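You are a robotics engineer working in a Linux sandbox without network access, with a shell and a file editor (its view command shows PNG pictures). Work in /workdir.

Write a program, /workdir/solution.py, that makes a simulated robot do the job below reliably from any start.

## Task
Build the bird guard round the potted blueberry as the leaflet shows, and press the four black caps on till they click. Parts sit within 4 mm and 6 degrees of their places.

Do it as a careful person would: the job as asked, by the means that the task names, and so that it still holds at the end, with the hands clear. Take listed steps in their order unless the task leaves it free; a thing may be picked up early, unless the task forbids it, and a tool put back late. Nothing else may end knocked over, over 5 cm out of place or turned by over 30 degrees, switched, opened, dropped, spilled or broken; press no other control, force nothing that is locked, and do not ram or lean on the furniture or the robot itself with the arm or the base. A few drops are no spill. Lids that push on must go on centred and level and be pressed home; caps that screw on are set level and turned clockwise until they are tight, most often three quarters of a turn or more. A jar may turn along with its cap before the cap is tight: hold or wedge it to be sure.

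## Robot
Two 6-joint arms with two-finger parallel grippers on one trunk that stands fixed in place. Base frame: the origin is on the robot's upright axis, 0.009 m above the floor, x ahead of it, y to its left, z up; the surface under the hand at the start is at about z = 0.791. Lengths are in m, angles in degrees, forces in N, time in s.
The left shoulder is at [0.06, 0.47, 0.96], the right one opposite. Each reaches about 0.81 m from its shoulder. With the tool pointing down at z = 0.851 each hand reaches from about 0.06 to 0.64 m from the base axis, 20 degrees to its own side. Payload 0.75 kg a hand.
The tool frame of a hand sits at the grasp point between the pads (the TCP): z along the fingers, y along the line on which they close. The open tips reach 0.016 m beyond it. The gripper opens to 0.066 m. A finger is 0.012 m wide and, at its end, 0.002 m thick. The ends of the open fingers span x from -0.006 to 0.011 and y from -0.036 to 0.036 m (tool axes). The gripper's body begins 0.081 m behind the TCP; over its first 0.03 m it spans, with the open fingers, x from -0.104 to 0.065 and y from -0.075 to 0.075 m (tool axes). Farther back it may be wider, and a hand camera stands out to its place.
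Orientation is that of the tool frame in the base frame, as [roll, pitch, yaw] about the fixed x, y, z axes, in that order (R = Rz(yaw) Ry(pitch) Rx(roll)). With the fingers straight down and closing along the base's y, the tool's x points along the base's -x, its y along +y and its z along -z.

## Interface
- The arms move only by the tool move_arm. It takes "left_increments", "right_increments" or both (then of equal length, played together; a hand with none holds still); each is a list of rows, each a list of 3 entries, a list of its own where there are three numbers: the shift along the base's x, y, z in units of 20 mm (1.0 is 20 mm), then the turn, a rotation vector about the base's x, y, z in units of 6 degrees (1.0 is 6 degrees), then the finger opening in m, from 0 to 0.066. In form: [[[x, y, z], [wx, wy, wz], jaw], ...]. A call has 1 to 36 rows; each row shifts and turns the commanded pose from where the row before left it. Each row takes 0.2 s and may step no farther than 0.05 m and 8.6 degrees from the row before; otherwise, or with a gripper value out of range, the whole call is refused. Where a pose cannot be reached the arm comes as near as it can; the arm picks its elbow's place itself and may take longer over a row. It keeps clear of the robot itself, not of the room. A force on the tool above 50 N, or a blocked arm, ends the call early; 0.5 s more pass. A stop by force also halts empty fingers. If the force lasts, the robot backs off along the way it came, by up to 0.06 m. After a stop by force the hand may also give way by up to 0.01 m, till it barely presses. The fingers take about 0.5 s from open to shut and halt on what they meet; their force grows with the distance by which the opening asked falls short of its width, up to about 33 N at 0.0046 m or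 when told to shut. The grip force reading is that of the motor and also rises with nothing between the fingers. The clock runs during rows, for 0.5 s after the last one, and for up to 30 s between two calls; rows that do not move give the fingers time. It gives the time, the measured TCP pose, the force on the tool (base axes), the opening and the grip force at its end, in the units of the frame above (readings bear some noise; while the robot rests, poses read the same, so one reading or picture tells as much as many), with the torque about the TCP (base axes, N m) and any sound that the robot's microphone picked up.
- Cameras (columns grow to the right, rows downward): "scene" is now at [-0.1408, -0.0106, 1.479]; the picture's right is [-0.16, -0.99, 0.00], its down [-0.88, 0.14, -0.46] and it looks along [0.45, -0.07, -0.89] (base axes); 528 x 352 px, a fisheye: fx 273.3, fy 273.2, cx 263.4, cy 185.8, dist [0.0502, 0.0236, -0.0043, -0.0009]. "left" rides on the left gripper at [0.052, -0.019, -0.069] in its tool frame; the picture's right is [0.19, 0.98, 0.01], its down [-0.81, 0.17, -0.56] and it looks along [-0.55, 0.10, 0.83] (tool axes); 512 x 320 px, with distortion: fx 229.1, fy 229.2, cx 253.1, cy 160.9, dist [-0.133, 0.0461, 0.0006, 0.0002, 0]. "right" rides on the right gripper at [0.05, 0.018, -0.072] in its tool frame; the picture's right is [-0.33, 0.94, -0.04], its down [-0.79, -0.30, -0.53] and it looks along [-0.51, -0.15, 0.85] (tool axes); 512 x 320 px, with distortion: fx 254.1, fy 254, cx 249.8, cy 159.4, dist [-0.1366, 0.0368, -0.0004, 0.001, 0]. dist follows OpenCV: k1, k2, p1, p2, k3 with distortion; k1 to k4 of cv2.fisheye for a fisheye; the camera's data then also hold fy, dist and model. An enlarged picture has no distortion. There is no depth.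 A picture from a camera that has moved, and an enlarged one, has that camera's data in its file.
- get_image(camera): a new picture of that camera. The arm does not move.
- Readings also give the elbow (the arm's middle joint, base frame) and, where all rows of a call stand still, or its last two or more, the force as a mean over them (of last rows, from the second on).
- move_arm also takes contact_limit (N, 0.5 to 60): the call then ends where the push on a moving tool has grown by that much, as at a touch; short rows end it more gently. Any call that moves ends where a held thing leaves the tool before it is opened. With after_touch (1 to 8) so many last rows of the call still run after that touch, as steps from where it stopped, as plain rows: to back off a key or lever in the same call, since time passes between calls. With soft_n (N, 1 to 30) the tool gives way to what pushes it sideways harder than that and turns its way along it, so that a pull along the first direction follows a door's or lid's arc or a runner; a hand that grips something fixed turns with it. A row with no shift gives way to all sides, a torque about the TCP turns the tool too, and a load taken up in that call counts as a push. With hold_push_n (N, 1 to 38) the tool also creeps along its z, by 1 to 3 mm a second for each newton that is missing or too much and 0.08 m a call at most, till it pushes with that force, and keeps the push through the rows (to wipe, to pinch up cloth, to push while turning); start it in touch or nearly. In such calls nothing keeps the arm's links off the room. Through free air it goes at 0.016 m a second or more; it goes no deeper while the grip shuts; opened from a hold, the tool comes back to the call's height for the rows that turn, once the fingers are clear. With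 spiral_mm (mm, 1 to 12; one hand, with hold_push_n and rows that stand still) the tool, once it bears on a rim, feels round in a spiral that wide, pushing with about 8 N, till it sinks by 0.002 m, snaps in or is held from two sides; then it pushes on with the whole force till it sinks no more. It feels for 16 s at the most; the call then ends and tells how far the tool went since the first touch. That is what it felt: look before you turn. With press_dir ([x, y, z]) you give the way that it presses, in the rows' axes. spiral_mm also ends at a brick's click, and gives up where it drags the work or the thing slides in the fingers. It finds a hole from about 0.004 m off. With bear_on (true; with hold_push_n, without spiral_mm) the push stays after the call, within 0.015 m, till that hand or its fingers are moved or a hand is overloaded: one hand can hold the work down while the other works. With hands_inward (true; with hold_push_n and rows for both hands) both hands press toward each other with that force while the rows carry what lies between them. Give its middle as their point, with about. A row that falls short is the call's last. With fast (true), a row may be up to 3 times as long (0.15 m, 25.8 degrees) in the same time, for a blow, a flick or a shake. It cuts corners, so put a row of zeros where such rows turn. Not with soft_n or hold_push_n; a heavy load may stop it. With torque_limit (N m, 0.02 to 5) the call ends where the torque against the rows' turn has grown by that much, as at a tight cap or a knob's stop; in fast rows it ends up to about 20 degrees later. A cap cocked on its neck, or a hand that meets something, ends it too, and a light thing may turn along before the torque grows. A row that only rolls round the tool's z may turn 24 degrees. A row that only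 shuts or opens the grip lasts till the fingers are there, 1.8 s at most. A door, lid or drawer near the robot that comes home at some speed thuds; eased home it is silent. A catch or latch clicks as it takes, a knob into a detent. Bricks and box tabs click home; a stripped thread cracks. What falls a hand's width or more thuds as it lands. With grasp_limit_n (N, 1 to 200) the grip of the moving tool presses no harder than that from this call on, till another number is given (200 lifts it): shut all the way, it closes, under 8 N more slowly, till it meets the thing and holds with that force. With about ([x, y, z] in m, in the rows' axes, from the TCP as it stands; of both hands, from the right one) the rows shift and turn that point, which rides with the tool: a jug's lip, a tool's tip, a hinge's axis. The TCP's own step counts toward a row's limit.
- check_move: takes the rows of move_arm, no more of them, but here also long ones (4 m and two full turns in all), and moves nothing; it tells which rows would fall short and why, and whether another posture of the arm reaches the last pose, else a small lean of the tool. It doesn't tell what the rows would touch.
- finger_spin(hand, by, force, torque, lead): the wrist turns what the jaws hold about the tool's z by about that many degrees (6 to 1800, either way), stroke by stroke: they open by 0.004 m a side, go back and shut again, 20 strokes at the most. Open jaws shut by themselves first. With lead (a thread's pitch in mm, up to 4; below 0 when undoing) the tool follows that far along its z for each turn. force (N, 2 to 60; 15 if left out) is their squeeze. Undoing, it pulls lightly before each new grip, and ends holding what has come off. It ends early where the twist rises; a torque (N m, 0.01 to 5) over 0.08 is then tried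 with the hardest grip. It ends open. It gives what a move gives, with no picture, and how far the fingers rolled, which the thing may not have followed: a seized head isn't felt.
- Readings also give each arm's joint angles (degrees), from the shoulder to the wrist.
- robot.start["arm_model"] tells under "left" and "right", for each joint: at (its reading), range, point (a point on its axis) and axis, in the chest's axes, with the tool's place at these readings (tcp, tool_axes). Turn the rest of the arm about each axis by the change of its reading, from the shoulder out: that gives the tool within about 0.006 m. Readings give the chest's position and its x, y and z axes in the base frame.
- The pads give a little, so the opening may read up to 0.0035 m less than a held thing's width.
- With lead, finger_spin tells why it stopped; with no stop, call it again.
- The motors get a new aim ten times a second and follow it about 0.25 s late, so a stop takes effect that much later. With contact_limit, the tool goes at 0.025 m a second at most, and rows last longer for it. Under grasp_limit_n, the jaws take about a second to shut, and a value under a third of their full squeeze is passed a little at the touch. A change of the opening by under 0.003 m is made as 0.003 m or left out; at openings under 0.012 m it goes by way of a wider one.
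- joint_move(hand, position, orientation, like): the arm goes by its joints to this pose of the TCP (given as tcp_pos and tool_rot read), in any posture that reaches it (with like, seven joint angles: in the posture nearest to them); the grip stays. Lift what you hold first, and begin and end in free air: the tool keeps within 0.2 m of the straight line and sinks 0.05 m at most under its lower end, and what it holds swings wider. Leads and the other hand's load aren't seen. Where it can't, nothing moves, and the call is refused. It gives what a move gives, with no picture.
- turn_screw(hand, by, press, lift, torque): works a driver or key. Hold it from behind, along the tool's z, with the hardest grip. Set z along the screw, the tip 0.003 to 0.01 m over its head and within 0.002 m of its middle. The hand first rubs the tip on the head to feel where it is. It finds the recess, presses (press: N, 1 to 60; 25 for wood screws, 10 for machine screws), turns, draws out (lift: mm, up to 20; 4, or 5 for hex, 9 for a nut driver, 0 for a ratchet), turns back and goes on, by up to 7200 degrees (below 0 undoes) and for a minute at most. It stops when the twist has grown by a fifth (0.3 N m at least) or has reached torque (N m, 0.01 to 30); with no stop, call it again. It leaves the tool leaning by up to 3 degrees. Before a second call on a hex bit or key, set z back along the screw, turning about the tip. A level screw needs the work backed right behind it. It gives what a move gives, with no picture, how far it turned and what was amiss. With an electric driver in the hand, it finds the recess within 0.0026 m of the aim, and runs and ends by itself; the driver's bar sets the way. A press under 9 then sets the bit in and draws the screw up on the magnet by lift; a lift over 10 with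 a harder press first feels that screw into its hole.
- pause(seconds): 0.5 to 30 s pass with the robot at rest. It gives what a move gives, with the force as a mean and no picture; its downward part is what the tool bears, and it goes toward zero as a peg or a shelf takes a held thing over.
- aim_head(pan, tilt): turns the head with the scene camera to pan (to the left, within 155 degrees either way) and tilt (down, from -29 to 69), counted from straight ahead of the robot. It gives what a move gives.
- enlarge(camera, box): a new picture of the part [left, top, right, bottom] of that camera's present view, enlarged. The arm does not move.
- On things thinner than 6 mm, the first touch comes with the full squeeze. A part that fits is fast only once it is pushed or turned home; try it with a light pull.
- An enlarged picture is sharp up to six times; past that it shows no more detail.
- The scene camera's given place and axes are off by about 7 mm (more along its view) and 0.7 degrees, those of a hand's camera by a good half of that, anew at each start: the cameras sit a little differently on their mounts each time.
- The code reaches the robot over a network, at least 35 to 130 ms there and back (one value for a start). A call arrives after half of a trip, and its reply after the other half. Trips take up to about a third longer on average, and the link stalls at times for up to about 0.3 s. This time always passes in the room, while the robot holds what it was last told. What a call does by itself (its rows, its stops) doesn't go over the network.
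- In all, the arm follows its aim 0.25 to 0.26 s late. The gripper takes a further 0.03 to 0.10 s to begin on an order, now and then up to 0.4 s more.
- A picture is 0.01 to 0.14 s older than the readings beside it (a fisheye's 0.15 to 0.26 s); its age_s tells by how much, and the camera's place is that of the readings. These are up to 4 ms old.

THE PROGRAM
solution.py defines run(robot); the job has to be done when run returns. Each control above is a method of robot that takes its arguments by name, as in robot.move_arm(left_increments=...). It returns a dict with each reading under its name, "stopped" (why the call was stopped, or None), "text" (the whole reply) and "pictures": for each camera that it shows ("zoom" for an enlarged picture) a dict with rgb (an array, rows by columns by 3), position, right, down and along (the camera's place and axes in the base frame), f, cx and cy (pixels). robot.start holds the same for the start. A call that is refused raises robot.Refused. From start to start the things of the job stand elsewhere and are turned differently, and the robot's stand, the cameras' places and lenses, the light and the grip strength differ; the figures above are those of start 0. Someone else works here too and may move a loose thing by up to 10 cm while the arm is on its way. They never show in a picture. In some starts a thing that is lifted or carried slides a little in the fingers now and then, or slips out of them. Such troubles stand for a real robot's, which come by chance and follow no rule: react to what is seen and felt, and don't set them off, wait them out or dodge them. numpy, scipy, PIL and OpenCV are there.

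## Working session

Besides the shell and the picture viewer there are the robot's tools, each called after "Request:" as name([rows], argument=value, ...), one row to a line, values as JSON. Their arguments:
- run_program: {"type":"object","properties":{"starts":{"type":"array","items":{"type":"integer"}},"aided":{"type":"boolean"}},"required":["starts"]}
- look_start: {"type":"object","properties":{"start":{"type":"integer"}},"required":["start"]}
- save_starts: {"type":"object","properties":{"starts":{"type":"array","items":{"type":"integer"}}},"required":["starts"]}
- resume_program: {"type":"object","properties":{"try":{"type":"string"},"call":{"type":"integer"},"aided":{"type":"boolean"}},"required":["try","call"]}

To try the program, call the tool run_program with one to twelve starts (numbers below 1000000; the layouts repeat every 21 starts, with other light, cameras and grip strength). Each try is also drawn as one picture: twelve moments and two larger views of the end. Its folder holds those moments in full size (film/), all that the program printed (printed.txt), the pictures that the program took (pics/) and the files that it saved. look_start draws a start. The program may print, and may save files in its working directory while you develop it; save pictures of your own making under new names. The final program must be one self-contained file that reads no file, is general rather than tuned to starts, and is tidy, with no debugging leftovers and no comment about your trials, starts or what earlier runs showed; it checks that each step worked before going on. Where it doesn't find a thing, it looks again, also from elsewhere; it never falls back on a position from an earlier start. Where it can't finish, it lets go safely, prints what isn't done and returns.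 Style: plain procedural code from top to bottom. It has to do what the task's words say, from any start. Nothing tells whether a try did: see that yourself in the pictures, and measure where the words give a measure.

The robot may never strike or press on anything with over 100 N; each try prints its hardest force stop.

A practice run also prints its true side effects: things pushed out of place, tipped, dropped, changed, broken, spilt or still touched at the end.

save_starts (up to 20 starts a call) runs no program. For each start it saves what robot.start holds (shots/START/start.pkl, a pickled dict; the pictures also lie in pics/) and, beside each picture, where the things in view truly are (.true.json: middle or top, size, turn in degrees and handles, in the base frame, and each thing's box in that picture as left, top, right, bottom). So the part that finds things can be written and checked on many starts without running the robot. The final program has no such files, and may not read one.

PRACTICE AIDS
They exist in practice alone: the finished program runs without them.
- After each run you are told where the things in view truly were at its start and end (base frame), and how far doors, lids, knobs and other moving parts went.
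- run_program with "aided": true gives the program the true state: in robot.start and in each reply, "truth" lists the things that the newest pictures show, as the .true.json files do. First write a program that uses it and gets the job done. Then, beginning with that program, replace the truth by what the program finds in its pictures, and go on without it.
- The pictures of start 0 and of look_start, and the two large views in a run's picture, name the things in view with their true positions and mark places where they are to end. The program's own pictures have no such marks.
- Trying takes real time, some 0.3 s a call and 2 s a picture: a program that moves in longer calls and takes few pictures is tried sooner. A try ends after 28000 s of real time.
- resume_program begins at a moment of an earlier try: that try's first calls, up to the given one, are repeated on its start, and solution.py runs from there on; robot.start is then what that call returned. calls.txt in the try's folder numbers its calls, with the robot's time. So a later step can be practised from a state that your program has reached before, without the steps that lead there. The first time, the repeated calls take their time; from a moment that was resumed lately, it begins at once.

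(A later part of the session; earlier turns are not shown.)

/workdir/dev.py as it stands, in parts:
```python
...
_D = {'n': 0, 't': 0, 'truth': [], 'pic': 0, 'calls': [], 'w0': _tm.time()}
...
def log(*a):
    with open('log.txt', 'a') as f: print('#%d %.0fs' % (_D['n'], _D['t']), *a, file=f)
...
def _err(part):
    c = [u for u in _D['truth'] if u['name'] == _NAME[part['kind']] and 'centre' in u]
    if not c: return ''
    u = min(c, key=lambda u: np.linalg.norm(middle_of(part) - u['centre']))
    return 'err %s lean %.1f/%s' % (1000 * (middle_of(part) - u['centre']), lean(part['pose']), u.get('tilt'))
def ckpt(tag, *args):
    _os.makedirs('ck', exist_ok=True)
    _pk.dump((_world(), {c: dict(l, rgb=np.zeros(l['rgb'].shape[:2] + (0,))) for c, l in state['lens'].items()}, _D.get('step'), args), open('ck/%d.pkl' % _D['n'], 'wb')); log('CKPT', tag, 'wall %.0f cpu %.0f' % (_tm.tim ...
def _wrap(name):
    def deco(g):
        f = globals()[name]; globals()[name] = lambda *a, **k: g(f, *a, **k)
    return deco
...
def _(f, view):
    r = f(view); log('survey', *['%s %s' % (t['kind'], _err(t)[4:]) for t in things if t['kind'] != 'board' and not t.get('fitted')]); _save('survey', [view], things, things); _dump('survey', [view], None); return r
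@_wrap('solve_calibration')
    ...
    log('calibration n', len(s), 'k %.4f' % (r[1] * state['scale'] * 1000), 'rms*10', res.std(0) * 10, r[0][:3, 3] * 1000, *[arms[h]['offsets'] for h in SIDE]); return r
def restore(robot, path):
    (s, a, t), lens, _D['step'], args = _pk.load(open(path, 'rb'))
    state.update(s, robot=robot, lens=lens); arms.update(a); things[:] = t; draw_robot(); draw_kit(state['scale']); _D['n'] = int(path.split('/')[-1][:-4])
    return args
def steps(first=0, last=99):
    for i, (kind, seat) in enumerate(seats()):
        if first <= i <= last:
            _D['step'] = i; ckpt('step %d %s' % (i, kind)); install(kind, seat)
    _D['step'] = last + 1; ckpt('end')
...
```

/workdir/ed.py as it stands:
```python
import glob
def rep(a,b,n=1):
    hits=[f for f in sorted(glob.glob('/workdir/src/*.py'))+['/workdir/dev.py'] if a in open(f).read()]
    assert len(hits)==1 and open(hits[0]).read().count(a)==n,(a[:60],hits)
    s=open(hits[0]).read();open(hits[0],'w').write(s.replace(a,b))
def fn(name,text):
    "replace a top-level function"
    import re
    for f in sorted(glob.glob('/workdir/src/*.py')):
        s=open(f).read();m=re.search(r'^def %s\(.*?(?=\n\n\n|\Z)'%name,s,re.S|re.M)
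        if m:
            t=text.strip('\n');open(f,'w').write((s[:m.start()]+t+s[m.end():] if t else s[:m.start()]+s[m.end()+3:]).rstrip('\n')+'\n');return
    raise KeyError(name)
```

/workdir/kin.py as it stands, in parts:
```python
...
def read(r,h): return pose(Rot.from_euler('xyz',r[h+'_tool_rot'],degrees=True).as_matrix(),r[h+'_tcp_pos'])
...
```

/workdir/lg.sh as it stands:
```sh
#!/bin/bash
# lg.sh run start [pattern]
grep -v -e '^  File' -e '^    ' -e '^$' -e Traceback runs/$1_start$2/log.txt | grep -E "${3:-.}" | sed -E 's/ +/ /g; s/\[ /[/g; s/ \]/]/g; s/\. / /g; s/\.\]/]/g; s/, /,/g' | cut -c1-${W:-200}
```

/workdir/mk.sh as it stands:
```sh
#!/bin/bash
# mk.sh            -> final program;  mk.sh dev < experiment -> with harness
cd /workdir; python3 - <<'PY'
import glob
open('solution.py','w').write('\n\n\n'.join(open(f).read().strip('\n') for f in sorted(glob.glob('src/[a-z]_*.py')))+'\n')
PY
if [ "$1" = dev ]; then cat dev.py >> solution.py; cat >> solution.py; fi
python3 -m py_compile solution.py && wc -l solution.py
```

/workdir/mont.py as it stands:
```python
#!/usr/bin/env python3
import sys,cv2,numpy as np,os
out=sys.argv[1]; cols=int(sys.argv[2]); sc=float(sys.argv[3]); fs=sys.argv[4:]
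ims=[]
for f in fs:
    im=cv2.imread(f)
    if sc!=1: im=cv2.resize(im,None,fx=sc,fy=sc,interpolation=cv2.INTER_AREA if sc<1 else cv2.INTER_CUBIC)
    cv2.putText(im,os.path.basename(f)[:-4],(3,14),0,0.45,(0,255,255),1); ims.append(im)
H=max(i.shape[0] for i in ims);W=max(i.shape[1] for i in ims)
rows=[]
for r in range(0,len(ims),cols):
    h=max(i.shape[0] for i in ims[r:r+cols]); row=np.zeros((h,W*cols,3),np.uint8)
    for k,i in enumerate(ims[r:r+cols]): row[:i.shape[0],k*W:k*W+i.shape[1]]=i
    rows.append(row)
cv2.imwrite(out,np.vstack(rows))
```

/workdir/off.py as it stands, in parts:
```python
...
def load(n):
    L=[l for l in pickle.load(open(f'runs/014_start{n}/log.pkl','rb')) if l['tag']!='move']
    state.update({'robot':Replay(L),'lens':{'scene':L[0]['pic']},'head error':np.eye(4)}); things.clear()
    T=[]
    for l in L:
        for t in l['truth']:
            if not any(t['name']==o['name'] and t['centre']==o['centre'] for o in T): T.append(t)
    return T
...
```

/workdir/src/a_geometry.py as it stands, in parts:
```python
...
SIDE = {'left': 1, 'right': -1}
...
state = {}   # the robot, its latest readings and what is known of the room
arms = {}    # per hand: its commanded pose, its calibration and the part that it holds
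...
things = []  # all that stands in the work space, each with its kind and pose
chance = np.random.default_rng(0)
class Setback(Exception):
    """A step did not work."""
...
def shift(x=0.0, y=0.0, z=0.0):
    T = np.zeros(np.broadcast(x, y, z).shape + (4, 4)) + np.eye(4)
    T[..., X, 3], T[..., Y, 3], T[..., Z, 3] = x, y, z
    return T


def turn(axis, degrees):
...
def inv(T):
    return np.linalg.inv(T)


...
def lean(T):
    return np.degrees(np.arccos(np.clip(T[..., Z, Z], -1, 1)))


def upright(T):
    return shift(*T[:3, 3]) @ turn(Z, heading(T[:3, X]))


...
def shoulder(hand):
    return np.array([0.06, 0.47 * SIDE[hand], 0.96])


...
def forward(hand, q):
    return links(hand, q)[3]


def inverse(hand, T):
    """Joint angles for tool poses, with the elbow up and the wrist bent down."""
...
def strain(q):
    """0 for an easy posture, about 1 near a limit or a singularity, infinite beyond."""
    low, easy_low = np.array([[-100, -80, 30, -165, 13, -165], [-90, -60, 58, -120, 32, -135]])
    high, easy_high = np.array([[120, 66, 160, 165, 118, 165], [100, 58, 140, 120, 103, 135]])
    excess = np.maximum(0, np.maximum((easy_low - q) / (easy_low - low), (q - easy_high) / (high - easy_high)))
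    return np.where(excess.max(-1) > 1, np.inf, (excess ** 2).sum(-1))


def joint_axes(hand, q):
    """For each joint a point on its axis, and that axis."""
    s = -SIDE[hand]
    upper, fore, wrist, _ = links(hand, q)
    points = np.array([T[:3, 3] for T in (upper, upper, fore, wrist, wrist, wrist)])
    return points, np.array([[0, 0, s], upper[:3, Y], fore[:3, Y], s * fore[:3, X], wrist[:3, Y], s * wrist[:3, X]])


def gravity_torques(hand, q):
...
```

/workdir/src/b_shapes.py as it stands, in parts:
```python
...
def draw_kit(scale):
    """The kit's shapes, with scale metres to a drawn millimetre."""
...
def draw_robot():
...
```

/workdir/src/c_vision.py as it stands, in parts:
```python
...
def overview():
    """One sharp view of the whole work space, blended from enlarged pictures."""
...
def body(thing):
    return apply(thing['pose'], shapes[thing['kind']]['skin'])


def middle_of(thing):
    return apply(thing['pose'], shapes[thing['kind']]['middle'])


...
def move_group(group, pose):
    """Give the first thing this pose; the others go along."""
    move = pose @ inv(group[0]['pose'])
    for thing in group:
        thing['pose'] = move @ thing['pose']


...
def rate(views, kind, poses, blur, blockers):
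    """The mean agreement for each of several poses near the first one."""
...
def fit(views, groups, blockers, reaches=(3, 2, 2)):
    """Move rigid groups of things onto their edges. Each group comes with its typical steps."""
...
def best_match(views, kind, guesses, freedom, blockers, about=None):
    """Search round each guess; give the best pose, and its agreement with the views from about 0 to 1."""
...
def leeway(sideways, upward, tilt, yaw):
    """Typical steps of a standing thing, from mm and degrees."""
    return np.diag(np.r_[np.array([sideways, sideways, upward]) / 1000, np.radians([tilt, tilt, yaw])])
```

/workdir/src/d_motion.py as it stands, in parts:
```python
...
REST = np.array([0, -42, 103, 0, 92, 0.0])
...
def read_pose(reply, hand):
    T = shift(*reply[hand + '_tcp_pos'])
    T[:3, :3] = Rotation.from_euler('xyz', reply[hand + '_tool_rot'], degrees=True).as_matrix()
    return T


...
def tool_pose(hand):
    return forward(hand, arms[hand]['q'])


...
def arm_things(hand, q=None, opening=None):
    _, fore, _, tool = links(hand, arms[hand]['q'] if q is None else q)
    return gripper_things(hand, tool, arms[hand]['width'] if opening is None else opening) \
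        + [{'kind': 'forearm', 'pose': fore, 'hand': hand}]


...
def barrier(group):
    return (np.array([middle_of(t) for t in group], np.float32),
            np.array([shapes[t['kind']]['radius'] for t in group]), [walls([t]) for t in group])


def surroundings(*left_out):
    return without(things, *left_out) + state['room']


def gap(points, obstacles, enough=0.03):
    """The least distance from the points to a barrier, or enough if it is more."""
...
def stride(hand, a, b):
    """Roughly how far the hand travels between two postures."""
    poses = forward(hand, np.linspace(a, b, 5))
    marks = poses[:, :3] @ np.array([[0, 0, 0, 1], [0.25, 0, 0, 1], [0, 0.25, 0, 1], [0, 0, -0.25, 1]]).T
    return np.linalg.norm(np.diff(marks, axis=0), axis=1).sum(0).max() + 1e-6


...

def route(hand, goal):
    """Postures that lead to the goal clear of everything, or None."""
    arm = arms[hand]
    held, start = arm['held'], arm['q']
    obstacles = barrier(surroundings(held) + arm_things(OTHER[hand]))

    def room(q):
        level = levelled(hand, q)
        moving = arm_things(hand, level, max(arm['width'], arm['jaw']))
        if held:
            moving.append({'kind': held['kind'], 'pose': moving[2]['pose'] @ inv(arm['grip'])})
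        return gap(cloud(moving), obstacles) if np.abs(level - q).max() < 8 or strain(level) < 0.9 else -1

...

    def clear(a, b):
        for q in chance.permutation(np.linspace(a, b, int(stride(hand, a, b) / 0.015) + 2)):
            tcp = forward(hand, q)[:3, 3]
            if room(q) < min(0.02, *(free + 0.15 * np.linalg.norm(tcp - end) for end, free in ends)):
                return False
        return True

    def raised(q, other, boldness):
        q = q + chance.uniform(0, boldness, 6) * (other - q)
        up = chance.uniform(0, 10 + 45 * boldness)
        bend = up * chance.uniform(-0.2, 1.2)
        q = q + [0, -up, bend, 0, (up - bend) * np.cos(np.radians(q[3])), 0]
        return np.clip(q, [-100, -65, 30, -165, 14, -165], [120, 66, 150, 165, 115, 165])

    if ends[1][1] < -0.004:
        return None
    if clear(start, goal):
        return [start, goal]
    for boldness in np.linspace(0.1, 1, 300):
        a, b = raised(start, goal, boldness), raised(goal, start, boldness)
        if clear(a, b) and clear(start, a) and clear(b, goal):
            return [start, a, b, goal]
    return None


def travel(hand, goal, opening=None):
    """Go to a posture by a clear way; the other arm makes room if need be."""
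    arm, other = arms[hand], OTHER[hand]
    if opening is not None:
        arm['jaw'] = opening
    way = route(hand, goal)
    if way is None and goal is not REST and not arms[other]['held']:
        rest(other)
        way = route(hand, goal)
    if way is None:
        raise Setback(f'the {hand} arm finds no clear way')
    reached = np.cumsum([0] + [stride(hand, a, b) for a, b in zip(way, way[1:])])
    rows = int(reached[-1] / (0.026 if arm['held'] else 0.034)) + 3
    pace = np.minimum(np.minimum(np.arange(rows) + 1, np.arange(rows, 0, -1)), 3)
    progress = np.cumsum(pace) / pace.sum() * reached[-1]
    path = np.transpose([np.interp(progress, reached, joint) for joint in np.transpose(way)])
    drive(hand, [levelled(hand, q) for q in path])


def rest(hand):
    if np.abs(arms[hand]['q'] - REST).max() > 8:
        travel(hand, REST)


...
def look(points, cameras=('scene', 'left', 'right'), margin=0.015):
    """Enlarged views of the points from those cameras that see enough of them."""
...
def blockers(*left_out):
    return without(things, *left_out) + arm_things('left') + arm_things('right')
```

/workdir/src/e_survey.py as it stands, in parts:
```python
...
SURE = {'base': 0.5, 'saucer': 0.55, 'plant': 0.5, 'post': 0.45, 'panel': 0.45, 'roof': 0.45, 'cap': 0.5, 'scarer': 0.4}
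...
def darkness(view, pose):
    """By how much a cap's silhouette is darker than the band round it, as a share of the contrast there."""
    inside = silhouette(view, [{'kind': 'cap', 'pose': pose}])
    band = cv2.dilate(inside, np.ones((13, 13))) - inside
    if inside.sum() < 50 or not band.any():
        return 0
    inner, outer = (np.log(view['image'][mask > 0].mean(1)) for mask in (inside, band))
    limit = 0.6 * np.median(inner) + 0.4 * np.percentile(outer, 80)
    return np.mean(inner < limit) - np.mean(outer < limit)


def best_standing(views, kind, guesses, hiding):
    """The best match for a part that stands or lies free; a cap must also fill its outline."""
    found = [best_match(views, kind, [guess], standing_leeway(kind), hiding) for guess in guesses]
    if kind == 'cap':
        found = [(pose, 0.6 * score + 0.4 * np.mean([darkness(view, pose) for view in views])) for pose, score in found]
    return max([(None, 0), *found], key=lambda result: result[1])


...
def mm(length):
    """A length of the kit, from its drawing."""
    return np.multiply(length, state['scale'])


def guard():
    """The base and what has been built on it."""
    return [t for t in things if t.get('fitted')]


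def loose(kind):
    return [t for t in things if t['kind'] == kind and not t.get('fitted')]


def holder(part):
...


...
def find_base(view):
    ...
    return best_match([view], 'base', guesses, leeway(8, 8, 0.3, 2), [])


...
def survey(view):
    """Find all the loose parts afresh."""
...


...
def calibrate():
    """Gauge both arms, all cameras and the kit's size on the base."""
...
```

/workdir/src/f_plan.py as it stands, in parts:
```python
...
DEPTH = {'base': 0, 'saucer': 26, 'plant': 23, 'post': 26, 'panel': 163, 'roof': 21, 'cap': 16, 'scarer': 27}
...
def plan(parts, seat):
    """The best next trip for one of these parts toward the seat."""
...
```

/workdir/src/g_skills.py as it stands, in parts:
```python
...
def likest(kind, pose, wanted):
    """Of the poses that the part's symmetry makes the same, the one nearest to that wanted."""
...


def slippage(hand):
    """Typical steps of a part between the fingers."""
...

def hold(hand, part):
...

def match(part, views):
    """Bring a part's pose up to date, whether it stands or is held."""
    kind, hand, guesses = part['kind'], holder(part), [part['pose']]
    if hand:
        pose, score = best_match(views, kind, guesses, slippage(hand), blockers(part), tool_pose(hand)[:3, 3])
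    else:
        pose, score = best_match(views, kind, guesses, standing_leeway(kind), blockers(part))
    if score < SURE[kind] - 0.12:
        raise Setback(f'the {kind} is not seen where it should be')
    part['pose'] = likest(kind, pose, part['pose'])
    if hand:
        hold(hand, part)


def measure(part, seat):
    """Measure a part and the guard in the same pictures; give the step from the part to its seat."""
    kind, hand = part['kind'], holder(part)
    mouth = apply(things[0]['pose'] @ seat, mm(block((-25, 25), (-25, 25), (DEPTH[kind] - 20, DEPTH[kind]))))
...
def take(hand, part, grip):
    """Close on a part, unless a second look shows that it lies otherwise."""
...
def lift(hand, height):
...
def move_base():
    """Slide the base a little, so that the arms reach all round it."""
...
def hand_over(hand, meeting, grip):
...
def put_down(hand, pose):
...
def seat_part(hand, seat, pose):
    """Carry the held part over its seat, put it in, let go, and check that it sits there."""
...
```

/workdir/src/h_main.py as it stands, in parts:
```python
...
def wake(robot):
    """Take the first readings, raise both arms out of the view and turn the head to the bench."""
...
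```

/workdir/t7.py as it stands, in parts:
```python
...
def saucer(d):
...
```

View /workdir/v/a.png

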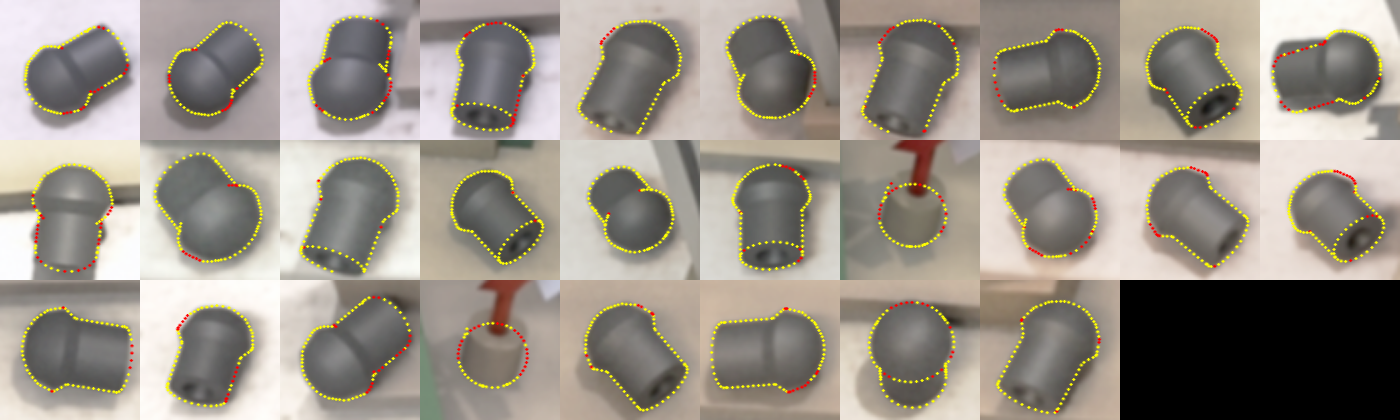

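```bash
cd /workdir && python3 - <<'EOF'
from ed import *
rep("    limit = 0.6 * np.median(inner) + 0.4 * np.percentile(outer, 80)\n","    light = np.percentile(outer, 80)\n    limit = light - max(0.4, 0.6 * (light - np.median(inner)))\n")
rep('''"""By how much a cap's silhouette is darker than the band round it, as a share of the contrast there."""''','''"""The share of a cap's silhouette that is dark, less that share of the band round it."""''')
fn('match','''
def match(part, views):
    """Bring a part's pose up to date, whether it stands or is held."""
    kind, hand, guesses = part['kind'], holder(part), [part['pose']]
    if hand:
        pose, score = best_match(views, kind, guesses, slippage(hand), blockers(part), tool_pose(hand)[:3, 3])
    else:
        if kind == 'cap' and lean(part['pose']) > 20:
            middle = middle_of(part)
            guesses = shift(*middle) @ turn(Z, [0, 90, 180, 270]) @ shift(*-middle) @ part['pose']
        pose, score = best_standing(views, kind, guesses, blockers(part))
    if not views or score < SURE[kind] - 0.05:
        raise Setback(f'the {kind} is not seen where it should be')
    part['pose'] = likest(kind, pose, part['pose'])
    if hand:
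        hold(hand, part)
''')
fn('install','''
def advance(kind, seat):
    """Take a part of this kind one step nearer to the seat; say whether it sits there now."""
    parts = [part for part in loose(kind) if holder(part)] or loose(kind)
    if not parts:
        raise Setback(f'no loose {kind} is in sight')
    trip = plan(parts, things[0]['pose'] @ seat)
    hand, part = trip['hand'], trip['part']
    if not holder(part):
        part['pose'] = trip['poses'][0]
        if take(hand, part, trip['grip']):
            lift(hand, 0.035)
            match(part, look(body(part), margin=0.025))
    elif trip['way'] == 'hand over':
        hand_over(hand, trip['poses'][-1], trip['next grip'])
    elif trip['way'] == 'put down':
        put_down(hand, trip['poses'][-1])
    else:
        seat_part(hand, seat, trip['poses'][-1])
    return part.get('fitted')


def take_stock():
    """After a setback, draw both arms back and see afresh where everything is."""
    for hand in SIDE:
        rest(hand)
    view, base = overview(), things[0]
    if rate([view], 'base', base['pose'][None], 2, blockers(base))[0] < 0.4:
        pose = upright(likest('base', find_base(view)[0], base['pose']))
        pose[Z, 3] = state['board height']
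        move_group(guard(), pose)
        fit([view], [(guard(), leeway(4, 0, 0, 1))], blockers(), (6, 4, 3, 2))
    survey(view)


def install(kind, seat):
    """Bring a part of this kind to the seat, by way of the other hand or the board where that is needed."""
    for _ in range(16):
        try:
            if advance(kind, seat):
                return
        except Setback as trouble:
            print(f'Setback: {trouble}.')
            take_stock()
    raise Setback(f'the {kind} does not get to its place')
''')
rep("def restore(robot, path):","""@_wrap('advance')
def _(f, *a):
    try: return f(*a)
    except Setback as e:
        log('SETBACK', e, [fr.name for fr in _tb.extract_tb(e.__traceback__) if fr.name not in ('_', '<lambda>')][1:]); _D['bad'] = _D.get('bad', 0) + 1
        if _D['bad'] > _D.get('patience', 3): raise RuntimeError('too many')
        raise
def restore(robot, path):""")
rep("*['%s %s' % (t['kind'], _err(t)[4:]) for t in things","*['%s%d' % (t['kind'][:2], 100 * t.get('score', 0)) for t in things")
EOF
./mk.sh dev <<'EOF'
def experiment(robot):
    wake(robot); survey(calibrate()); ckpt('surveyed'); move_base(); steps(0, 10)
EOF
```

```text
1794 solution.py
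```

Request:
run_program(starts=[4,2], aided=true)

```text
start 4: the program ran to its end; ended at 698 s after 471 calls; force stops 0; side effects: guard roof is still touched; picture: runs/016_start4/film.png
truly, at the start (base frame, m): grooved post middle [0.601, 0.34, 0.91], turned 90.0 degrees; mesh panel middle [0.604, 0.223, 0.886], turned -90.0 degrees; grooved post middle [0.53, 0.34, 0.91], turned 90.0 degrees; mesh panel middle [0.555, 0.223, 0.886], turned -90.0 degrees; grooved post middle [0.459, 0.34, 0.91], turned -86.0 degrees; mesh panel middle [0.506, 0.222, 0.886], turned -90.0 degrees; grooved post middle [0.388, 0.339, 0.91], turned 90.0 degrees; mesh panel middle [0.457, 0.222, 0.886], turned -90.0 degrees; little saucer middle [0.39, -0.113, 0.824], turned -90.0 degrees; potted blueberry middle [0.389, -0.221, 0.89], turned -90.0 degrees; mesh roof middle [0.542, -0.221, 0.831], turned -90.0 degrees; bird scarer middle [0.56, -0.097, 0.852], turned -90.0 degrees; post cap middle [0.456, 0.407, 0.814], turned -64.0 degrees; post cap middle [0.43, 0.387, 0.814], turned 175.0 degrees; guard board middle [0.489, 0.025, 0.819], turned -90.0 degrees; guard base middle [0.527, 0.025, 0.831], turned -90.0 degrees
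truly, at the end (base frame, m): grooved post middle [0.419, 0.093, 0.916], turned -171.0 degrees; mesh panel middle [0.57, 0.045, 0.918], turned -81.0 degrees; grooved post middle [0.559, 0.116, 0.916], turned -171.0 degrees; mesh panel middle [0.512, -0.036, 0.918], turned -171.0 degrees; grooved post middle [0.441, -0.047, 0.916], turned -81.0 degrees; mesh panel middle [0.431, 0.022, 0.918], turned -81.0 degrees; grooved post middle [0.582, -0.025, 0.916], turned -81.0 degrees; mesh panel middle [0.49, 0.104, 0.918], turned 9.0 degrees; little saucer middle [0.5, 0.033, 0.829], turned -39.0 degrees; potted blueberry middle [0.498, 0.033, 0.899], turned -50.0 degrees; mesh roof middle [0.542, -0.222, 0.862], turned -90.0 degrees; bird scarer middle [0.56, -0.097, 0.852], turned -90.0 degrees; post cap middle [0.456, 0.407, 0.815], turned -63.0 degrees; post cap middle [0.66, 0.245, 0.815], turned -146.0 degrees; post cap middle [0.714, 0.328, 0.815], turned -171.0 degrees; post cap middle [0.43, 0.387, 0.815], turned 176.0 degrees
truly, parts that move: small spray bottle trigger turns from 0 (shut) to 20 (open) degrees: -0 at the start, -0 to -0 on the way, -0 at the end
Setback: the left arm finds no clear way.
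Setback: the left arm finds no clear way.
Setback: the right arm finds no clear way.
FAILED Setback('the right arm finds no clear way')

start 2: the program ran to its end; ended at 387 s after 222 calls; force stops 0; side effects: none; picture: runs/016_start2/film.png
truly, at the start (base frame, m): grooved post middle [0.523, 0.187, 0.908], turned 91.0 degrees; mesh panel middle [0.532, 0.069, 0.883], turned -89.0 degrees; grooved post middle [0.451, 0.186, 0.908], turned -90.0 degrees; mesh panel middle [0.482, 0.068, 0.883], turned -89.0 degrees; grooved post middle [0.379, 0.185, 0.908], turned 91.0 degrees; mesh panel middle [0.432, 0.067, 0.883], turned -89.0 degrees; grooved post middle [0.308, 0.184, 0.908], turned -2.0 degrees; mesh panel middle [0.383, 0.067, 0.883], turned -89.0 degrees; little saucer middle [0.314, -0.273, 0.82], turned -89.0 degrees; potted blueberry middle [0.314, -0.383, 0.887], turned -89.0 degrees; mesh roof middle [0.469, -0.381, 0.827], turned -89.0 degrees; bird scarer middle [0.486, -0.256, 0.848], turned -89.0 degrees; post cap middle [0.265, 0.258, 0.811], turned -99.0 degrees; post cap middle [0.321, 0.223, 0.811], turned -47.0 degrees; post cap middle [0.331, 0.056, 0.823], turned 40.0 degrees; post cap middle [0.239, 0.088, 0.811], turned -121.0 degrees
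truly, at the end (base frame, m): grooved post middle [0.523, 0.187, 0.908], turned 91.0 degrees; mesh panel middle [0.532, 0.069, 0.883], turned -89.0 degrees; grooved post middle [0.451, 0.186, 0.908], turned -90.0 degrees; mesh panel middle [0.476, 0.068, 0.883], turned -89.0 degrees; grooved post middle [0.434, 0.123, 0.844], turned 24.0 degrees; mesh panel middle [0.434, 0.027, 0.883], turned -89.0 degrees; grooved post middle [0.523, -0.059, 0.914], turned -89.0 degrees; mesh panel middle [0.383, 0.067, 0.883], turned -89.0 degrees; little saucer middle [0.452, -0.131, 0.826], turned -143.0 degrees; potted blueberry middle [0.45, -0.132, 0.897], turned -41.0 degrees; mesh roof middle [0.469, -0.381, 0.827], turned -89.0 degrees; bird scarer middle [0.486, -0.256, 0.848], turned -89.0 degrees; post cap middle [0.265, 0.258, 0.811], turned -99.0 degrees; post cap middle [0.321, 0.223, 0.811], turned -47.0 degrees; post cap middle [0.331, 0.056, 0.823], turned 40.0 degrees; post cap middle [0.238, 0.085, 0.811], turned -116.0 degrees
Setback: the right arm was stopped (stopped in row 6 (right hand): the held thing left the tool; the commanded pose is now the measured one).
Setback: the post is not seen where it should be.
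Setback: the post is not seen where it should be.
FAILED RuntimeError('too many')
```

```bash
cd /workdir; ./lg.sh 016 4 | grep -v CKPT | sed -E 's/ lean .*//; s/ \[\[.*//; s/^#([0-9]+) [0-9]+s/\1/' | grep -v -e 'match post' -e 'match panel'| cut -c1-130 | sed -n '1,200p'
```

```text
60 calibration n 22 k 1.0113 rms*10 [2.9 2.8 1.7 0.7 0.4 0.6] [530.3 30 815.1] [0.1 0 -0.1 -1.6 0.1 6.8] [-0.2 -0.4 -0.2 2 -2.1 0.
66 survey sa87 pl84 ro68 po82 po81 po80 po70 pa85 pa76 pa75 pa78 sc65
69 match base sl 0.85 [0.1 0.1 0.1 -0.1 0.1 0] err [3.4 5.1 -0.2]
76 took left base True width 35.7 26.7 [0.2 0.7 1.1 0.2 -0.2 -0.1]
81 match base sl 0.85 [0.2 0.3 0.2 -0.1 -0 0] err [3.5 4.3 0.1]
81 plan left seat 0.9 grip [-1.3 35 23.7] t28
84 match saucer sl 0.82 [1.2 -0.4 -1.9 -0.1 -0.1 -0] err [6.5 4 -1.6]
90 took left saucer True width 3.1 27.2 [1.1 -0.1 -0.3 0.1 -0.2 -0.1]
93 match saucer sl 0.85 [1.8 1.8 1.7 -0.1 0.9 -0] err [5.6 4.2 -0.2]
93 plan left seat 0.8 grip [-1.7 32.5 21.8] t29
98 match saucer slr 0.80 [0.9 -1.2 -1.2 -0.2 0.3 -0] 
98 to seat [-2.2 -0.3 -36.2 -0.1 -0.3 -0] base [0.5 0.1 0.1 0] err [4.6 4.8 -0.6]
105 match saucer slr 0.81 [-0.2 -0.1 -0.2 -0.2 -0.1 0] 
105 to seat [0.8 0 -1.1 0.3 -0.1 0] base [0.2 0.2 0 0] err [4.7 4.7 -0.6]
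110 match saucer slr 0.80 [-1.9 2.2 -1 0 -0.3 -0] 
110 to seat [-0 0.9 1 -0.1 0.2 0] base [-1.7 3.2 0.1 -0] err [4.8 5 -0.7]
110 plan right seat 0.3 grip [0 0 53.6] t52
112 match plant r 0.72 [-0.1 -0.5 -0.3 0.1 -0 -0] err [7.9 3.1 0.8]
115 took right plant True width 53.4 5.2 [0 -0.5 -1.9 -0.2 -0.1 0]
117 match plant r 0.79 [0 -0.4 -0.4 0.2 -0.1 -0] err [8.3 2.9 0.5]
117 plan right seat 0.3 grip [-0.2 0 52] t52
121 match plant lr 0.67 [-0.1 0 0.2 0.1 -0.5 0] 
121 to seat [0.3 2 -32.7 0.3 0 -0] base [0.4 0.2 0 -0.1] err [5.6 4.3 0.4]
126 match plant lr 0.47 [0.2 0.1 0.2 0 -0.6 0] 
126 to seat [-0.2 0.9 -0.4 0.4 0.5 -0] base [-0.2 -0.2 0 0] err [5.2 4.4 0.1]
130 match plant lr 0.52 [-0.2 -0.9 0 -0 -0 0] 
130 to seat [0.6 1.3 -0.1 0.1 -0.1 -0] base [0.1 0.2 0 0] err [6.4 4.8 0.9]
130 plan left seat 0.4 grip [0 0 156.7] t45
137 took left post True width 22.1 26.9 [-0.8 -0.1 0.2 0.3 -0 -0.1]
140 plan left seat 0.1 grip [-0.4 -0.2 159] t45
142 SETBACK the left arm finds no clear way ['seat_part','travel']
149 survey po80 ro69 po83 po82 po71 pa84 pa76 pa75 pa77 sc65
149 plan left seat 0.2 grip [-0.4 -0.2 159] t45
151 SETBACK the left arm finds no clear way ['seat_part','travel']
157 survey po80 ro69 po82 po82 po71 pa85 pa76 pa75 pa78 sc63
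157 plan left seat 0.2 grip [-0.4 -0.2 159] t45
163 to seat [1 -2.2 -40.7 0.1 -0.7 0.6] base [-0.6 -0.2 -0 -0.1] err [2.9 6.5 0.3]
167 to seat [-4.8 1.8 -36.4 2.9 6 0.2] base [-0.2 -0.2 0 -0] err [3.3 4.9 0.5]
172 to seat [-0.6 2.9 -34.5 3.5 4.3 -0.2] base [0.3 0.2 -0 0] err [3.1 4.1 0.8]
182 to seat [4.8 0.7 -1.9 0.5 -2.6 -1] base [-0.3 -0.3 0 -0.1] err [2 4.8 0.5]
185 to seat [2.7 -0.9 -38.5 0.6 -1.6 -1.6] base [0.2 0.3 0 0.1] err [3.5 4.9 0.2]
189 to seat [-3.5 1.6 -36.9 2.7 5.7 0.2] base [-0.2 -0.2 0 0] err [2.3 4.8 0]
197 to seat [2.8 0.2 -1.2 0.5 -1.6 -0.2] base [-0 0 0 0] err [3.2 4.5 -0.1]
201 to seat [0.2 -0.4 -0.8 0.1 -0.1 0] base [-0.1 -0 0 -0] err [3.2 4.4 0.5]
201 plan left hand over 2.9 grip [0 0 75.8] t55
207 took left post True width 22.1 26.8 [1.1 -0 -0.5 -0.1 0 0.1]
210 plan left hand over 2.6 grip [-0.1 0 77] t56
218 took right post True width 22.1 27.2 [-0.3 0.4 0 -0.1 -0 -0.2]
220 plan right seat 0.6 grip [-0.3 0.4 156.8] t55
225 to seat [3.8 2.6 -34.2 0.7 0.2 0.5] base [0.2 0.1 0 0.2] err [3.4 5.1 -0]
230 to seat [-1.4 -2.6 -35.4 -4.6 3.3 -0.8] base [0 0 0.1 0] err [3.4 5.6 -0.2]
241 to seat [0.1 -0.1 -2.3 -0.3 0.2 -0.1] base [0.5 0.2 0.1 0.1] err [4.6 5.4 0.2]
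246 to seat [0 0.5 -0.4 0.4 0.1 0.2] base [-0.2 -0 0.1 -0] err [3.5 6.1 0.5]
246 plan left seat 0.4 grip [0 0 156.7] t45
252 took left post True width 22.1 27.1 [-0.2 -0.7 -0.2 -0 -0.3 0.4]
255 plan left seat 0.1 grip [0.2 0.5 157.2] t45
260 to seat [-2.6 -3.3 -35.4 0.1 -0 -1.2] base [-0.1 -0 0.1 -0] err [4.6 6 0.5]
265 to seat [-1.2 2.2 -34.2 3.2 4.3 -0.1] base [0.2 -0 0 -0] err [4.1 5.5 -0.1]
274 to seat [-0.5 0.3 0 0.6 -0.1 -0.1] base [-0.6 -0.1 0 0] err [4.2 5.1 0.1]
279 to seat [-0.5 0.3 -0.2 0.4 0.1 0] base [-0 0.1 0 0] err [4.9 4.9 0.4]
279 plan left seat 0.3 grip [0 0 101.1] t45
285 took left post True width 22.1 26.9 [0.1 0.7 -1.1 0 -0.5 0.3]
288 plan left seat 0.4 grip [0.4 0.3 100.9] t45
293 to seat [1 -0.6 -41.2 0.1 -0.4 -0.4] base [0.1 0.3 -0 0.1] err [2.9 4.1 2.3]
296 to seat [-2.4 1.3 -33 3.7 4.6 -0] base [0.1 -0.1 -0 -0] err [3.2 4.1 0.6]
301 to seat [0.2 -0 -0.8 -0.1 -0.2 -0.3] base [0.2 -0 -0 -0] err [3.8 4 -0.1]
305 to seat [0.1 -0.3 -0.1 0 -0 -0.9] base [0 0.1 -0 -0] err [3.6 4.6 0.2]
305 plan left seat 2.3 grip [-0 -40.1 140.7] t65
312 took left panel True width 2.7 27.3 [-0.9 0.2 1 0 -0 0]
316 plan left seat 2.5 grip [-0.7 -39.3 142.7] t65
321 to seat [0.7 -4.5 -135.9 -0.4 -0.6 -0.1] base [-0.3 0.1 0 0.3] err [3.7 7.4 -0.1]
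327 to seat [-0.1 1.1 -134 -0.2 0.1 0.3] base [0.4 0.1 0 0.1] err [3 6.2 -0.9]
333 to seat [0.5 1.7 -0.2 0.4 -0.1 0.2] base [0.4 0.4 0.1 -0.4] err [4.1 6.2 0.3]
338 to seat [1.1 -0.4 0.6 0.4 -0.3 0.1] base [-0.6 -0.6 0 0] err [3.2 4.8 -0.5]
338 plan left hand over 3.0 grip [-0 -19.4 142.1] t35
344 took left panel True width 2.7 27.1 [-0.4 0.1 0.4 -0.1 -0.3 0]
347 plan left hand over 3.1 grip [-0.4 -19.2 143.7] t35
355 took right panel True width 2.7 26.8 [0.4 -0.9 0.9 0.1 0.2 0.1]
357 plan right seat 1.7 grip [0.4 20.9 141.7] t65
362 to seat [2.6 0.2 -135.2 0 -0.2 -0.3] base [-0.2 -0.1 0 0.1] err [4.3 5.2 0.4]
371 to seat [-0.7 0.8 2.1 0.9 0.2 -1] base [-0 -0.2 0.2 -0.2] err [3.8 5.5 0.2]
375 to seat [-0.8 0.9 -0 0.3 0.2 -0.6] base [-0.1 -0 0 0] err [3.8 4.7 0.4]
375 plan left seat 1.0 grip [-0 -2.9 141.3] t55
381 took left panel True width 3.1 27.1 [-0.1 0.7 0.5 0.1 -0 0.3]
384 plan left seat 1.4 grip [1.2 -1.9 142.5] t55
389 to seat [2.4 -2.4 -166.3 -0.2 -1.1 -0] base [0.1 0.4 0 -0.2] err [3.3 6.4 -0.3]
393 to seat [0.6 1.5 -163.1 0 0.1 0] base [0.2 0.1 -0 -0] err [2.8 5 -0.5]
403 to seat [-0.5 5.4 -1.1 1.4 1 1.4] base [-0.3 -0.6 0 0.2] err [2.2 1.2 0.5]
407 to seat [-0.7 0.6 -164.9 0.2 -0.1 -0.5] base [0.5 0.8 0 -0.2] err [3.5 6.3 -0.6]
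415 to seat [0.6 2.4 -3.3 -0.4 0.5 0.6] base [-0.6 -1.2 -0 0.3] err [1.4 2.6 0.7]
420 to seat [-0.9 -0.6 0.4 -0.3 0 0.1] base [-0.1 0.1 0 -0.2] err [2.7 4.9 0.1]
420 plan left seat 0.6 grip [-0 -2.1 141.8] t45
427 took left panel True width 2.7 27.7 [0.6 -0.2 -0.1 0.1 -0.1 0.1]
431 plan left seat 0.7 grip [0.2 -1.8 143.1] t45
436 to seat [0.8 -2.8 -178.2 -0.3 0.1 -0.6] base [0.7 0.9 0 -0] err [4.1 6.6 2.7]
444 to seat [-0.4 -0.1 -174.1 -0.1 0.2 -0.1] base [-0 0 0 0] err [4.3 6.2 0.6]
451 to seat [-0.9 0.5 -1.6 0.2 0.1 0.5] base [-0.1 -0 -0 0.3] err [3.9 6.5 2.1]
456 to seat [-0.3 0.4 -1 0.4 -0.1 0.1] base [0 0 -0.1 -0.1] err [3.4 6 1.4]
456 plan right seat 1.7 grip [-0.7 -1.2 26.9] t45
460 match roof slr 0.67 [0.2 0 -0.1 0.2 -0 0.5] err [6.6 4.9 0.1]
465 took right roof True width 20.1 26.6 [-0.3 -0.3 1.1 -0.1 0.3 0.2]
469 match roof slr 0.74 [-0.2 0.5 -0.2 -0.1 -0 -0.1] err [5.9 4.9 -0.5]
469 plan right seat 1.5 grip [-0.4 -1.4 28.2] t45
471 SETBACK the right arm finds no clear way ['seat_part','travel']
<run_path>.Setback: the right arm finds no clear way
During handling of the above exception,another exception occurred:
<run_path>.Setback: the right arm finds no clear way
```

```bash
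cd /workdir && ./lg.sh 016 2 | grep -v CKPT | sed -E 's/^#([0-9]+) [0-9]+s/\1/' | tail -n 26 | cut -c1-160
```

```text
167 match post slr 0.65 [1.4 -0.6 0.7 -0.1 -0.1 0.2] 
167 to seat [-0.6 -0.3 -2.5 0.3 0.2 -0.3] base [0.1 -0 -0 -0] err [7.8 2.2 -0.3] lean 0.4/0
172 match post slr 0.62 [1.4 0.1 1.7 -0.1 -0.1 0.5] 
172 to seat [-0.6 -0.8 -1.5 -0.1 0.1 -0.4] base [0.1 0 0 0] err [7 3.1 -0.2] lean 0.1/0
172 plan right seat 2.1 grip [0 0 158.5] t65 [[55,54,41,56,39,-66],[11,32,82,70,72,-109]]
175 match post sr 0.72 [-0.2 -0.1 0.3 -0.1 0 0.2] err [5.8 1.1 -0.5] lean 0.4/0
178 took right post True width 22.4 27.0 [-0.6 -0.3 -0.7 -0.2 -0.1 -0]
181 match post sr 0.71 [1 -0 1.2 0.3 -0.5 -0.4] err [5.1 0.9 0.7] lean 0.4/1
181 plan right seat 0.6 grip [0.3 -0.6 156.6] t65 [[11,32,81,70,72,-109]]
183 !! stopped in row 6 (right hand): the held thing left the tool; the commanded pose is now the measured one []
183 SETBACK the right arm was stopped (stopped in row 6 (right hand): the held thing left the tool; the commanded pose is now the measured one) ['seat_part','tr
191 survey po79 ro68 po75 po75 pa78 pa71 pa89 sc61 ca79 ca80 ca73
191 plan right seat 0.7 grip [0.3 -0.6 156.6] t65 [[11,32,81,70,72,-109]]
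196 match post slr 0.09 [0 0 0 0 0 0] 
196 SETBACK the post is not seen where it should be ['seat_part','catch_socket','line_up','measure','match']
204 survey po79 ro68 po75 po76 pa76 pa72 pa71 sc60 ca82 ca81 ca73
204 plan right seat 0.7 grip [0.3 -0.6 156.6] t65 [[11,32,81,70,72,-109]]
209 match post slr 0.02 [0 0 0 0 0 0] 
209 SETBACK the post is not seen where it should be ['seat_part','catch_socket','line_up','measure','match']
217 survey po79 ro68 po75 po76 pa74 pa70 pa90 sc60 ca81 ca73 ca81
217 plan right seat 0.7 grip [0.3 -0.6 156.6] t65 [[11,32,81,70,72,-109]]
222 match post slr 0.03 [0 0 0 0 0 0] 
222 SETBACK the post is not seen where it should be ['seat_part','catch_socket','line_up','measure','match']
<run_path>.Setback: the post is not seen where it should be
During handling of the above exception,another exception occurred:
RuntimeError: too many
```

```bash
cd /workdir && cp -r src old/src_016; python3 - <<'EOF'
import cv2,pickle,numpy as np
a=cv2.imread('runs/016_start2/o/0191_survey.jpg');cv2.imwrite('v/a.png',a[250:850,350:1200])
C=pickle.load(open('runs/016_start2/calls.pkl','rb'))
for n,c,r in C:
    if n==183: print(r['text'])
EOF
```

```text
t: 290.3
left_tcp_pos: [0.2533, 0.4675, 1.1871]
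left_tool_rot: [179.9, 25.7, 177.1]
left_wrist_force: [0.6, -0.3, -0.4]
left_moment: [0.03, -0.21, -0.01]
left_gripper_width: 0.066
left_gripper_force: 0.0
left_joint angles: [-0.9, -42.0, 0.0, 103.3, 1.5, 93.1, -3.3]
left_elbow: [-0.096, 0.468, 1.223]
right_tcp_pos: [0.3613, 0.1667, 1.1003]
right_tool_rot: [-170.7, 69.0, -73.9]
right_wrist_force: [2.4, 5.3, 1.9]
right_moment: [-0.05, -0.12, -0.07]
right_gripper_width: 0.0
right_gripper_force: 14.4
right_joint angles: [54.5, 46.0, 0.0, 35.3, 53.6, 50.4, -61.9]
right_elbow: [0.2089, -0.2611, 1.1259]
right joints allow a turn about the tool's z of: [230.0, -110.0]
chest position: [-0.0001, -0.0, 0.9599]
chest axes: [[1.0, 0.0, 0.0], [0.0, 1.0, 0.0], [0.0, 0.0, 1.0]]
head pan, tilt: [-0.1, 45.0]
stopped in row 6 (right hand): the held thing left the tool; the commanded pose is now the measured one
```

View /workdir/v/a.png

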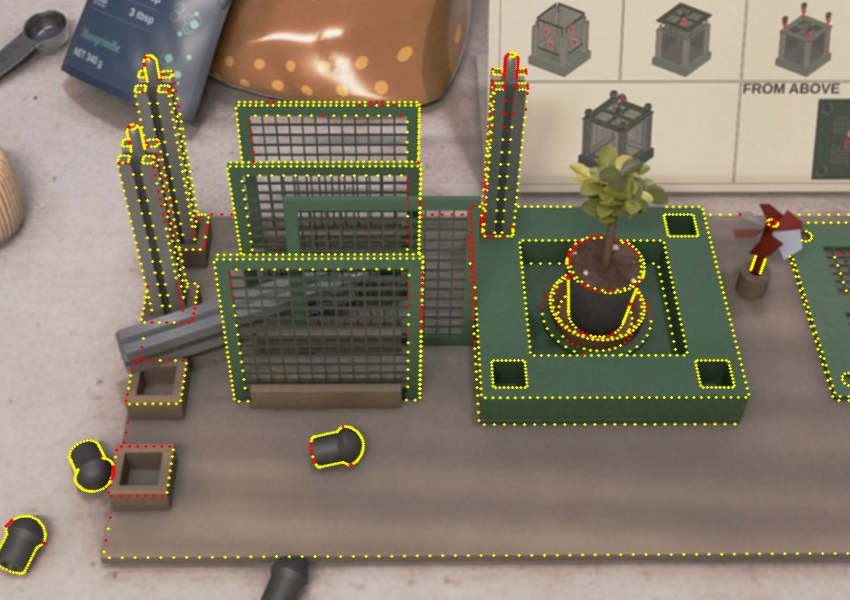

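```bash
cd /workdir
cat >> off.py <<'EOF'
def ck(run,n,c):
    (s,a,t),lens,step,args=pickle.load(open(f'runs/{run}_start{n}/ck/{c}.pkl','rb'))
    state.update(s,lens=lens);arms.update(a);things[:]=t;draw_robot();draw_kit(state['scale']);return args
def dump(path):
    (s,a,t),vs,part,T=pickle.load(open(path,'rb'))
    state.update(s);arms.update(a);things[:]=t;draw_robot();draw_kit(state['scale'])
    return [dict(v,image=cv2.imdecode(v['image'],1).astype(np.float32)+20) for v in vs],part,T
def md(d): return np.r_[d[:3] * 1000, np.degrees(d[3:])].round(1)
EOF
python3 - <<'EOF'
from ed import *
s=open('src/d_motion.py').read()
a=s.index("    def clear(a, b):");b=s.index("def travel(")
s=s[:a]+'''    def clear(a, b):
        for q in chance.permutation(np.linspace(a, b, int(stride(hand, a, b) / 0.015) + 2)):
            tcp = forward(hand, q)[:3, 3]
            if room(q) < min(margin, *(free + 6 * margin * np.linalg.norm(tcp - end) for end, free in ends)):
                return False
        return True

    trees = [[start]], [[goal]]
    for attempt in range(1200 * (ends[1][1] > -0.004)):
        margin = 0.02 - 0.012 * attempt / 1200
        own, others = trees[attempt % 2], trees[1 - attempt % 2]
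        way = own[int(len(own) * chance.random() ** 2)]
        if attempt:
            way = way + [branch(hand, way[-1], others[0][0], min(1, 0.2 + attempt / 200))]
            if strain(way[-1]) == np.inf or not clear(*way[-2:]):
                continue
            own.append(way)
        onward = min(others, key=lambda other: np.abs((other[-1] - way[-1]) * [1, 3, 2, 1, 1, 0.5]).sum())
        if clear(way[-1], onward[-1]):
            way = (way + onward[::-1])[::1 - 2 * (attempt % 2)]
            for i in [*range(1, len(way) - 1)] * 3:
                tighter = (way[i - 1] + 2 * way[i] + way[i + 1]) / 4
                if clear(way[i - 1], tighter) and clear(tighter, way[i + 1]):
                    way[i] = tighter
            return way
    return None


'''+s[b:]
s=s.replace("def route(hand, goal):",'''def branch(hand, q, toward, boldness):
    """A random posture near this one, but higher."""
    if chance.random() < 0.4:
        return inverse(hand, shift(*chance.uniform(0, 0.2 * boldness) * chance.normal([0, 0, 1], 0.4)) @ forward(hand, q))
    q = q + chance.uniform(0, boldness, 6) * (toward - q)
    up = chance.uniform(0, 50 * boldness)
    bend = up * chance.uniform(-0.2, 1.5)
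    return q + [0, -up, bend, 0, (up - bend) * np.cos(np.radians(q[3])), 0]


def route(hand, goal):''')
open('src/d_motion.py','w').write(s)
EOF
cat > t16.py <<'EOF'
exec(open('off.py').read())
for c in(140,469):
    hand,seat,pose=ck('016',4,c);arm=arms[hand];k=arm['held']['kind'];goal=inverse(hand,shift(z=mm(DEPTH[k])+.012)@pose@arm['grip'])
    for q in arm['q'],goal:
        mv=arm_things(hand,q)+[{'kind':k,'pose':forward(hand,q)@inv(arm['grip'])}]
        print(q.round(),[(m['kind'],t['kind'],round(1000*float(g))) for m in mv for t in surroundings(arm['held']) if (g:=gap(body(m),barrier([t])))<.02])
    for g in goal,goal,goal,REST:
        t0=time.time();w=route(hand,g);print(w and (len(w),round(sum(stride(hand,a,b) for a,b in zip(w,w[1:])),2)),'%.1fs'%(time.time()-t0))
C=pickle.load(open('runs/016_start4/calls.pkl','rb'))
for hand in SIDE:
    arms[hand]['shoulder']=shift(*shoulder(hand));D=[]
    for n,c,r in C:
        q=inverse(hand,read_pose(r,hand));P,A=joint_axes(hand,q);p=np.array(r[hand+'_tcp_pos'])
        tau=np.cross(A,p-P)@r[hand+'_wrist_force']+A@r[hand+'_moment']
        if c[hand] is not None and np.abs(c[hand]-q).max()<4 and q[4]>30 and q[2]>55: D.append((tau,c[hand]-q,gravity_torques(hand,q)))
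    D=np.array(D)
    for j in range(6):
        M=np.c_[D[:,1,j],D[:,2,j]];x=np.linalg.lstsq(M,D[:,0,j],rcond=None)[0];print(hand,j,'Nm/deg',x,'res %.2f of %.2f'%((M@x-D[:,0,j]).std(),D[:,0,j].std()))
EOF
python3 t16.py
```

```text
[ -2.  23.  79.  46.  81. -99.] [('post', 'board', 11)]
[ 24.  36.  56.  41.  66. -67.] [('post', 'base', 12)]
(8, np.float64(1.02)) 0.7s
(10, np.float64(0.91)) 0.6s
(8, np.float64(0.64)) 0.4s
(5, np.float64(0.79)) 0.3s
[ 42.  36.  84. -53.  56. 100.] []
[ 44.  44.  34.  20.  62. -29.] [('roof', 'post', 13), ('roof', 'post', 13), ('roof', 'post', 13), ('roof', 'post', 13)]
None 0.0s
None 0.0s
None 0.0s
None 0.0s
left 0 Nm/deg [-1.15  0.  ] res 1.13 of 1.14
left 1 Nm/deg [-1.57 -0.18] res 1.33 of 1.82
left 2 Nm/deg [-3.95 -0.41] res 1.74 of 2.53
left 3 Nm/deg [0.07 0.35] res 0.41 of 0.43
left 4 Nm/deg [0.   0.61] res 1.87 of 1.87
left 5 Nm/deg [0.04 0.21] res 0.06 of 0.06
right 0 Nm/deg [-1.07  0.  ] res 1.24 of 1.23
right 1 Nm/deg [-1.1  -0.05] res 0.98 of 1.31
right 2 Nm/deg [-5.61 -0.68] res 1.25 of 2.49
right 3 Nm/deg [0.04 0.48] res 0.33 of 0.37
right 4 Nm/deg [-1.59  1.06] res 2.04 of 2.10
right 5 Nm/deg [-0.01  0.16] res 0.04 of 0.04
```

```bash
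cd /workdir && ./lg.sh 016 4 '^#(1[6-9].|20.|39.|40.|41.) ' | grep -v -e CKPT -e plan -e took | sed -E 's/^#([0-9]+) [0-9]+s/\1/; s/to seat.*err/ err/' | paste - - | cut -c1-160; python3 mont.py v/a.png 1 1 runs/016_start4/o/0163_post.jpg runs/016_start4/o/0182_post.jpg
```

```text
163 match post sl 0.74 [-1.3 1.2 2.5 0.2 0.4 -1] 	163  err [2.9 6.5 0.3] lean 0.8/0
167 match post sl 0.75 [2.5 -0.1 0.8 0.4 -1.3 0] 	167  err [3.3 4.9 0.5] lean 6.6/6
172 match post sl 0.74 [-0.9 -1.1 -0.2 -0.4 0.6 0.4] 	172  err [3.1 4.1 0.8] lean 5.6/5
182 match post sl 0.78 [-5.9 -0.8 -0.2 -0.7 3.2 1] 	182  err [2 4.8 0.5] lean 2.7/0
185 match post sl 0.73 [3.7 1.1 0 0.3 -1.4 -0.5] 	185  err [3.5 4.9 0.2] lean 1.7/1
189 match post sl 0.76 [1.1 0.4 0.1 0.7 -1.2 0.5] 	189  err [2.3 4.8 0] lean 6.3/7
197 match post sl 0.78 [-3.4 -0.5 -0.2 -0.3 1.4 0] 	197  err [3.2 4.5 -0.1] lean 1.7/0
201 match post sl 0.68 [0 0.5 0.3 -0.1 0 -0.1] 	201  err [3.2 4.4 0.5] lean 0.1/0
204 match post sl 0.70 [0.2 0.1 -0.3 0 -0 0.1] err [1.5 3 0.4] lean 0.3/0	393 match panel slr 0.83 [-0.6 -0.9 -0.3 -0.3 -0 -0.2] 
393  err [2.8 5 -0.5] lean 0.1/0	403 match panel slr 0.79 [-0.5 -5.8 -0 -1.5 -1.3 -1] 
403  err [2.2 1.2 0.5] lean 1.7/0	407 match panel slr 0.84 [-1 6.3 -1.9 1.3 1 1.2] 
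407  err [3.5 6.3 -0.6] lean 0.2/0	415 match panel slr 0.70 [-0.5 -2.6 -0.6 -0.2 -0.7 -0.7] 
415  err [1.4 2.6 0.7] lean 0.6/1	
```

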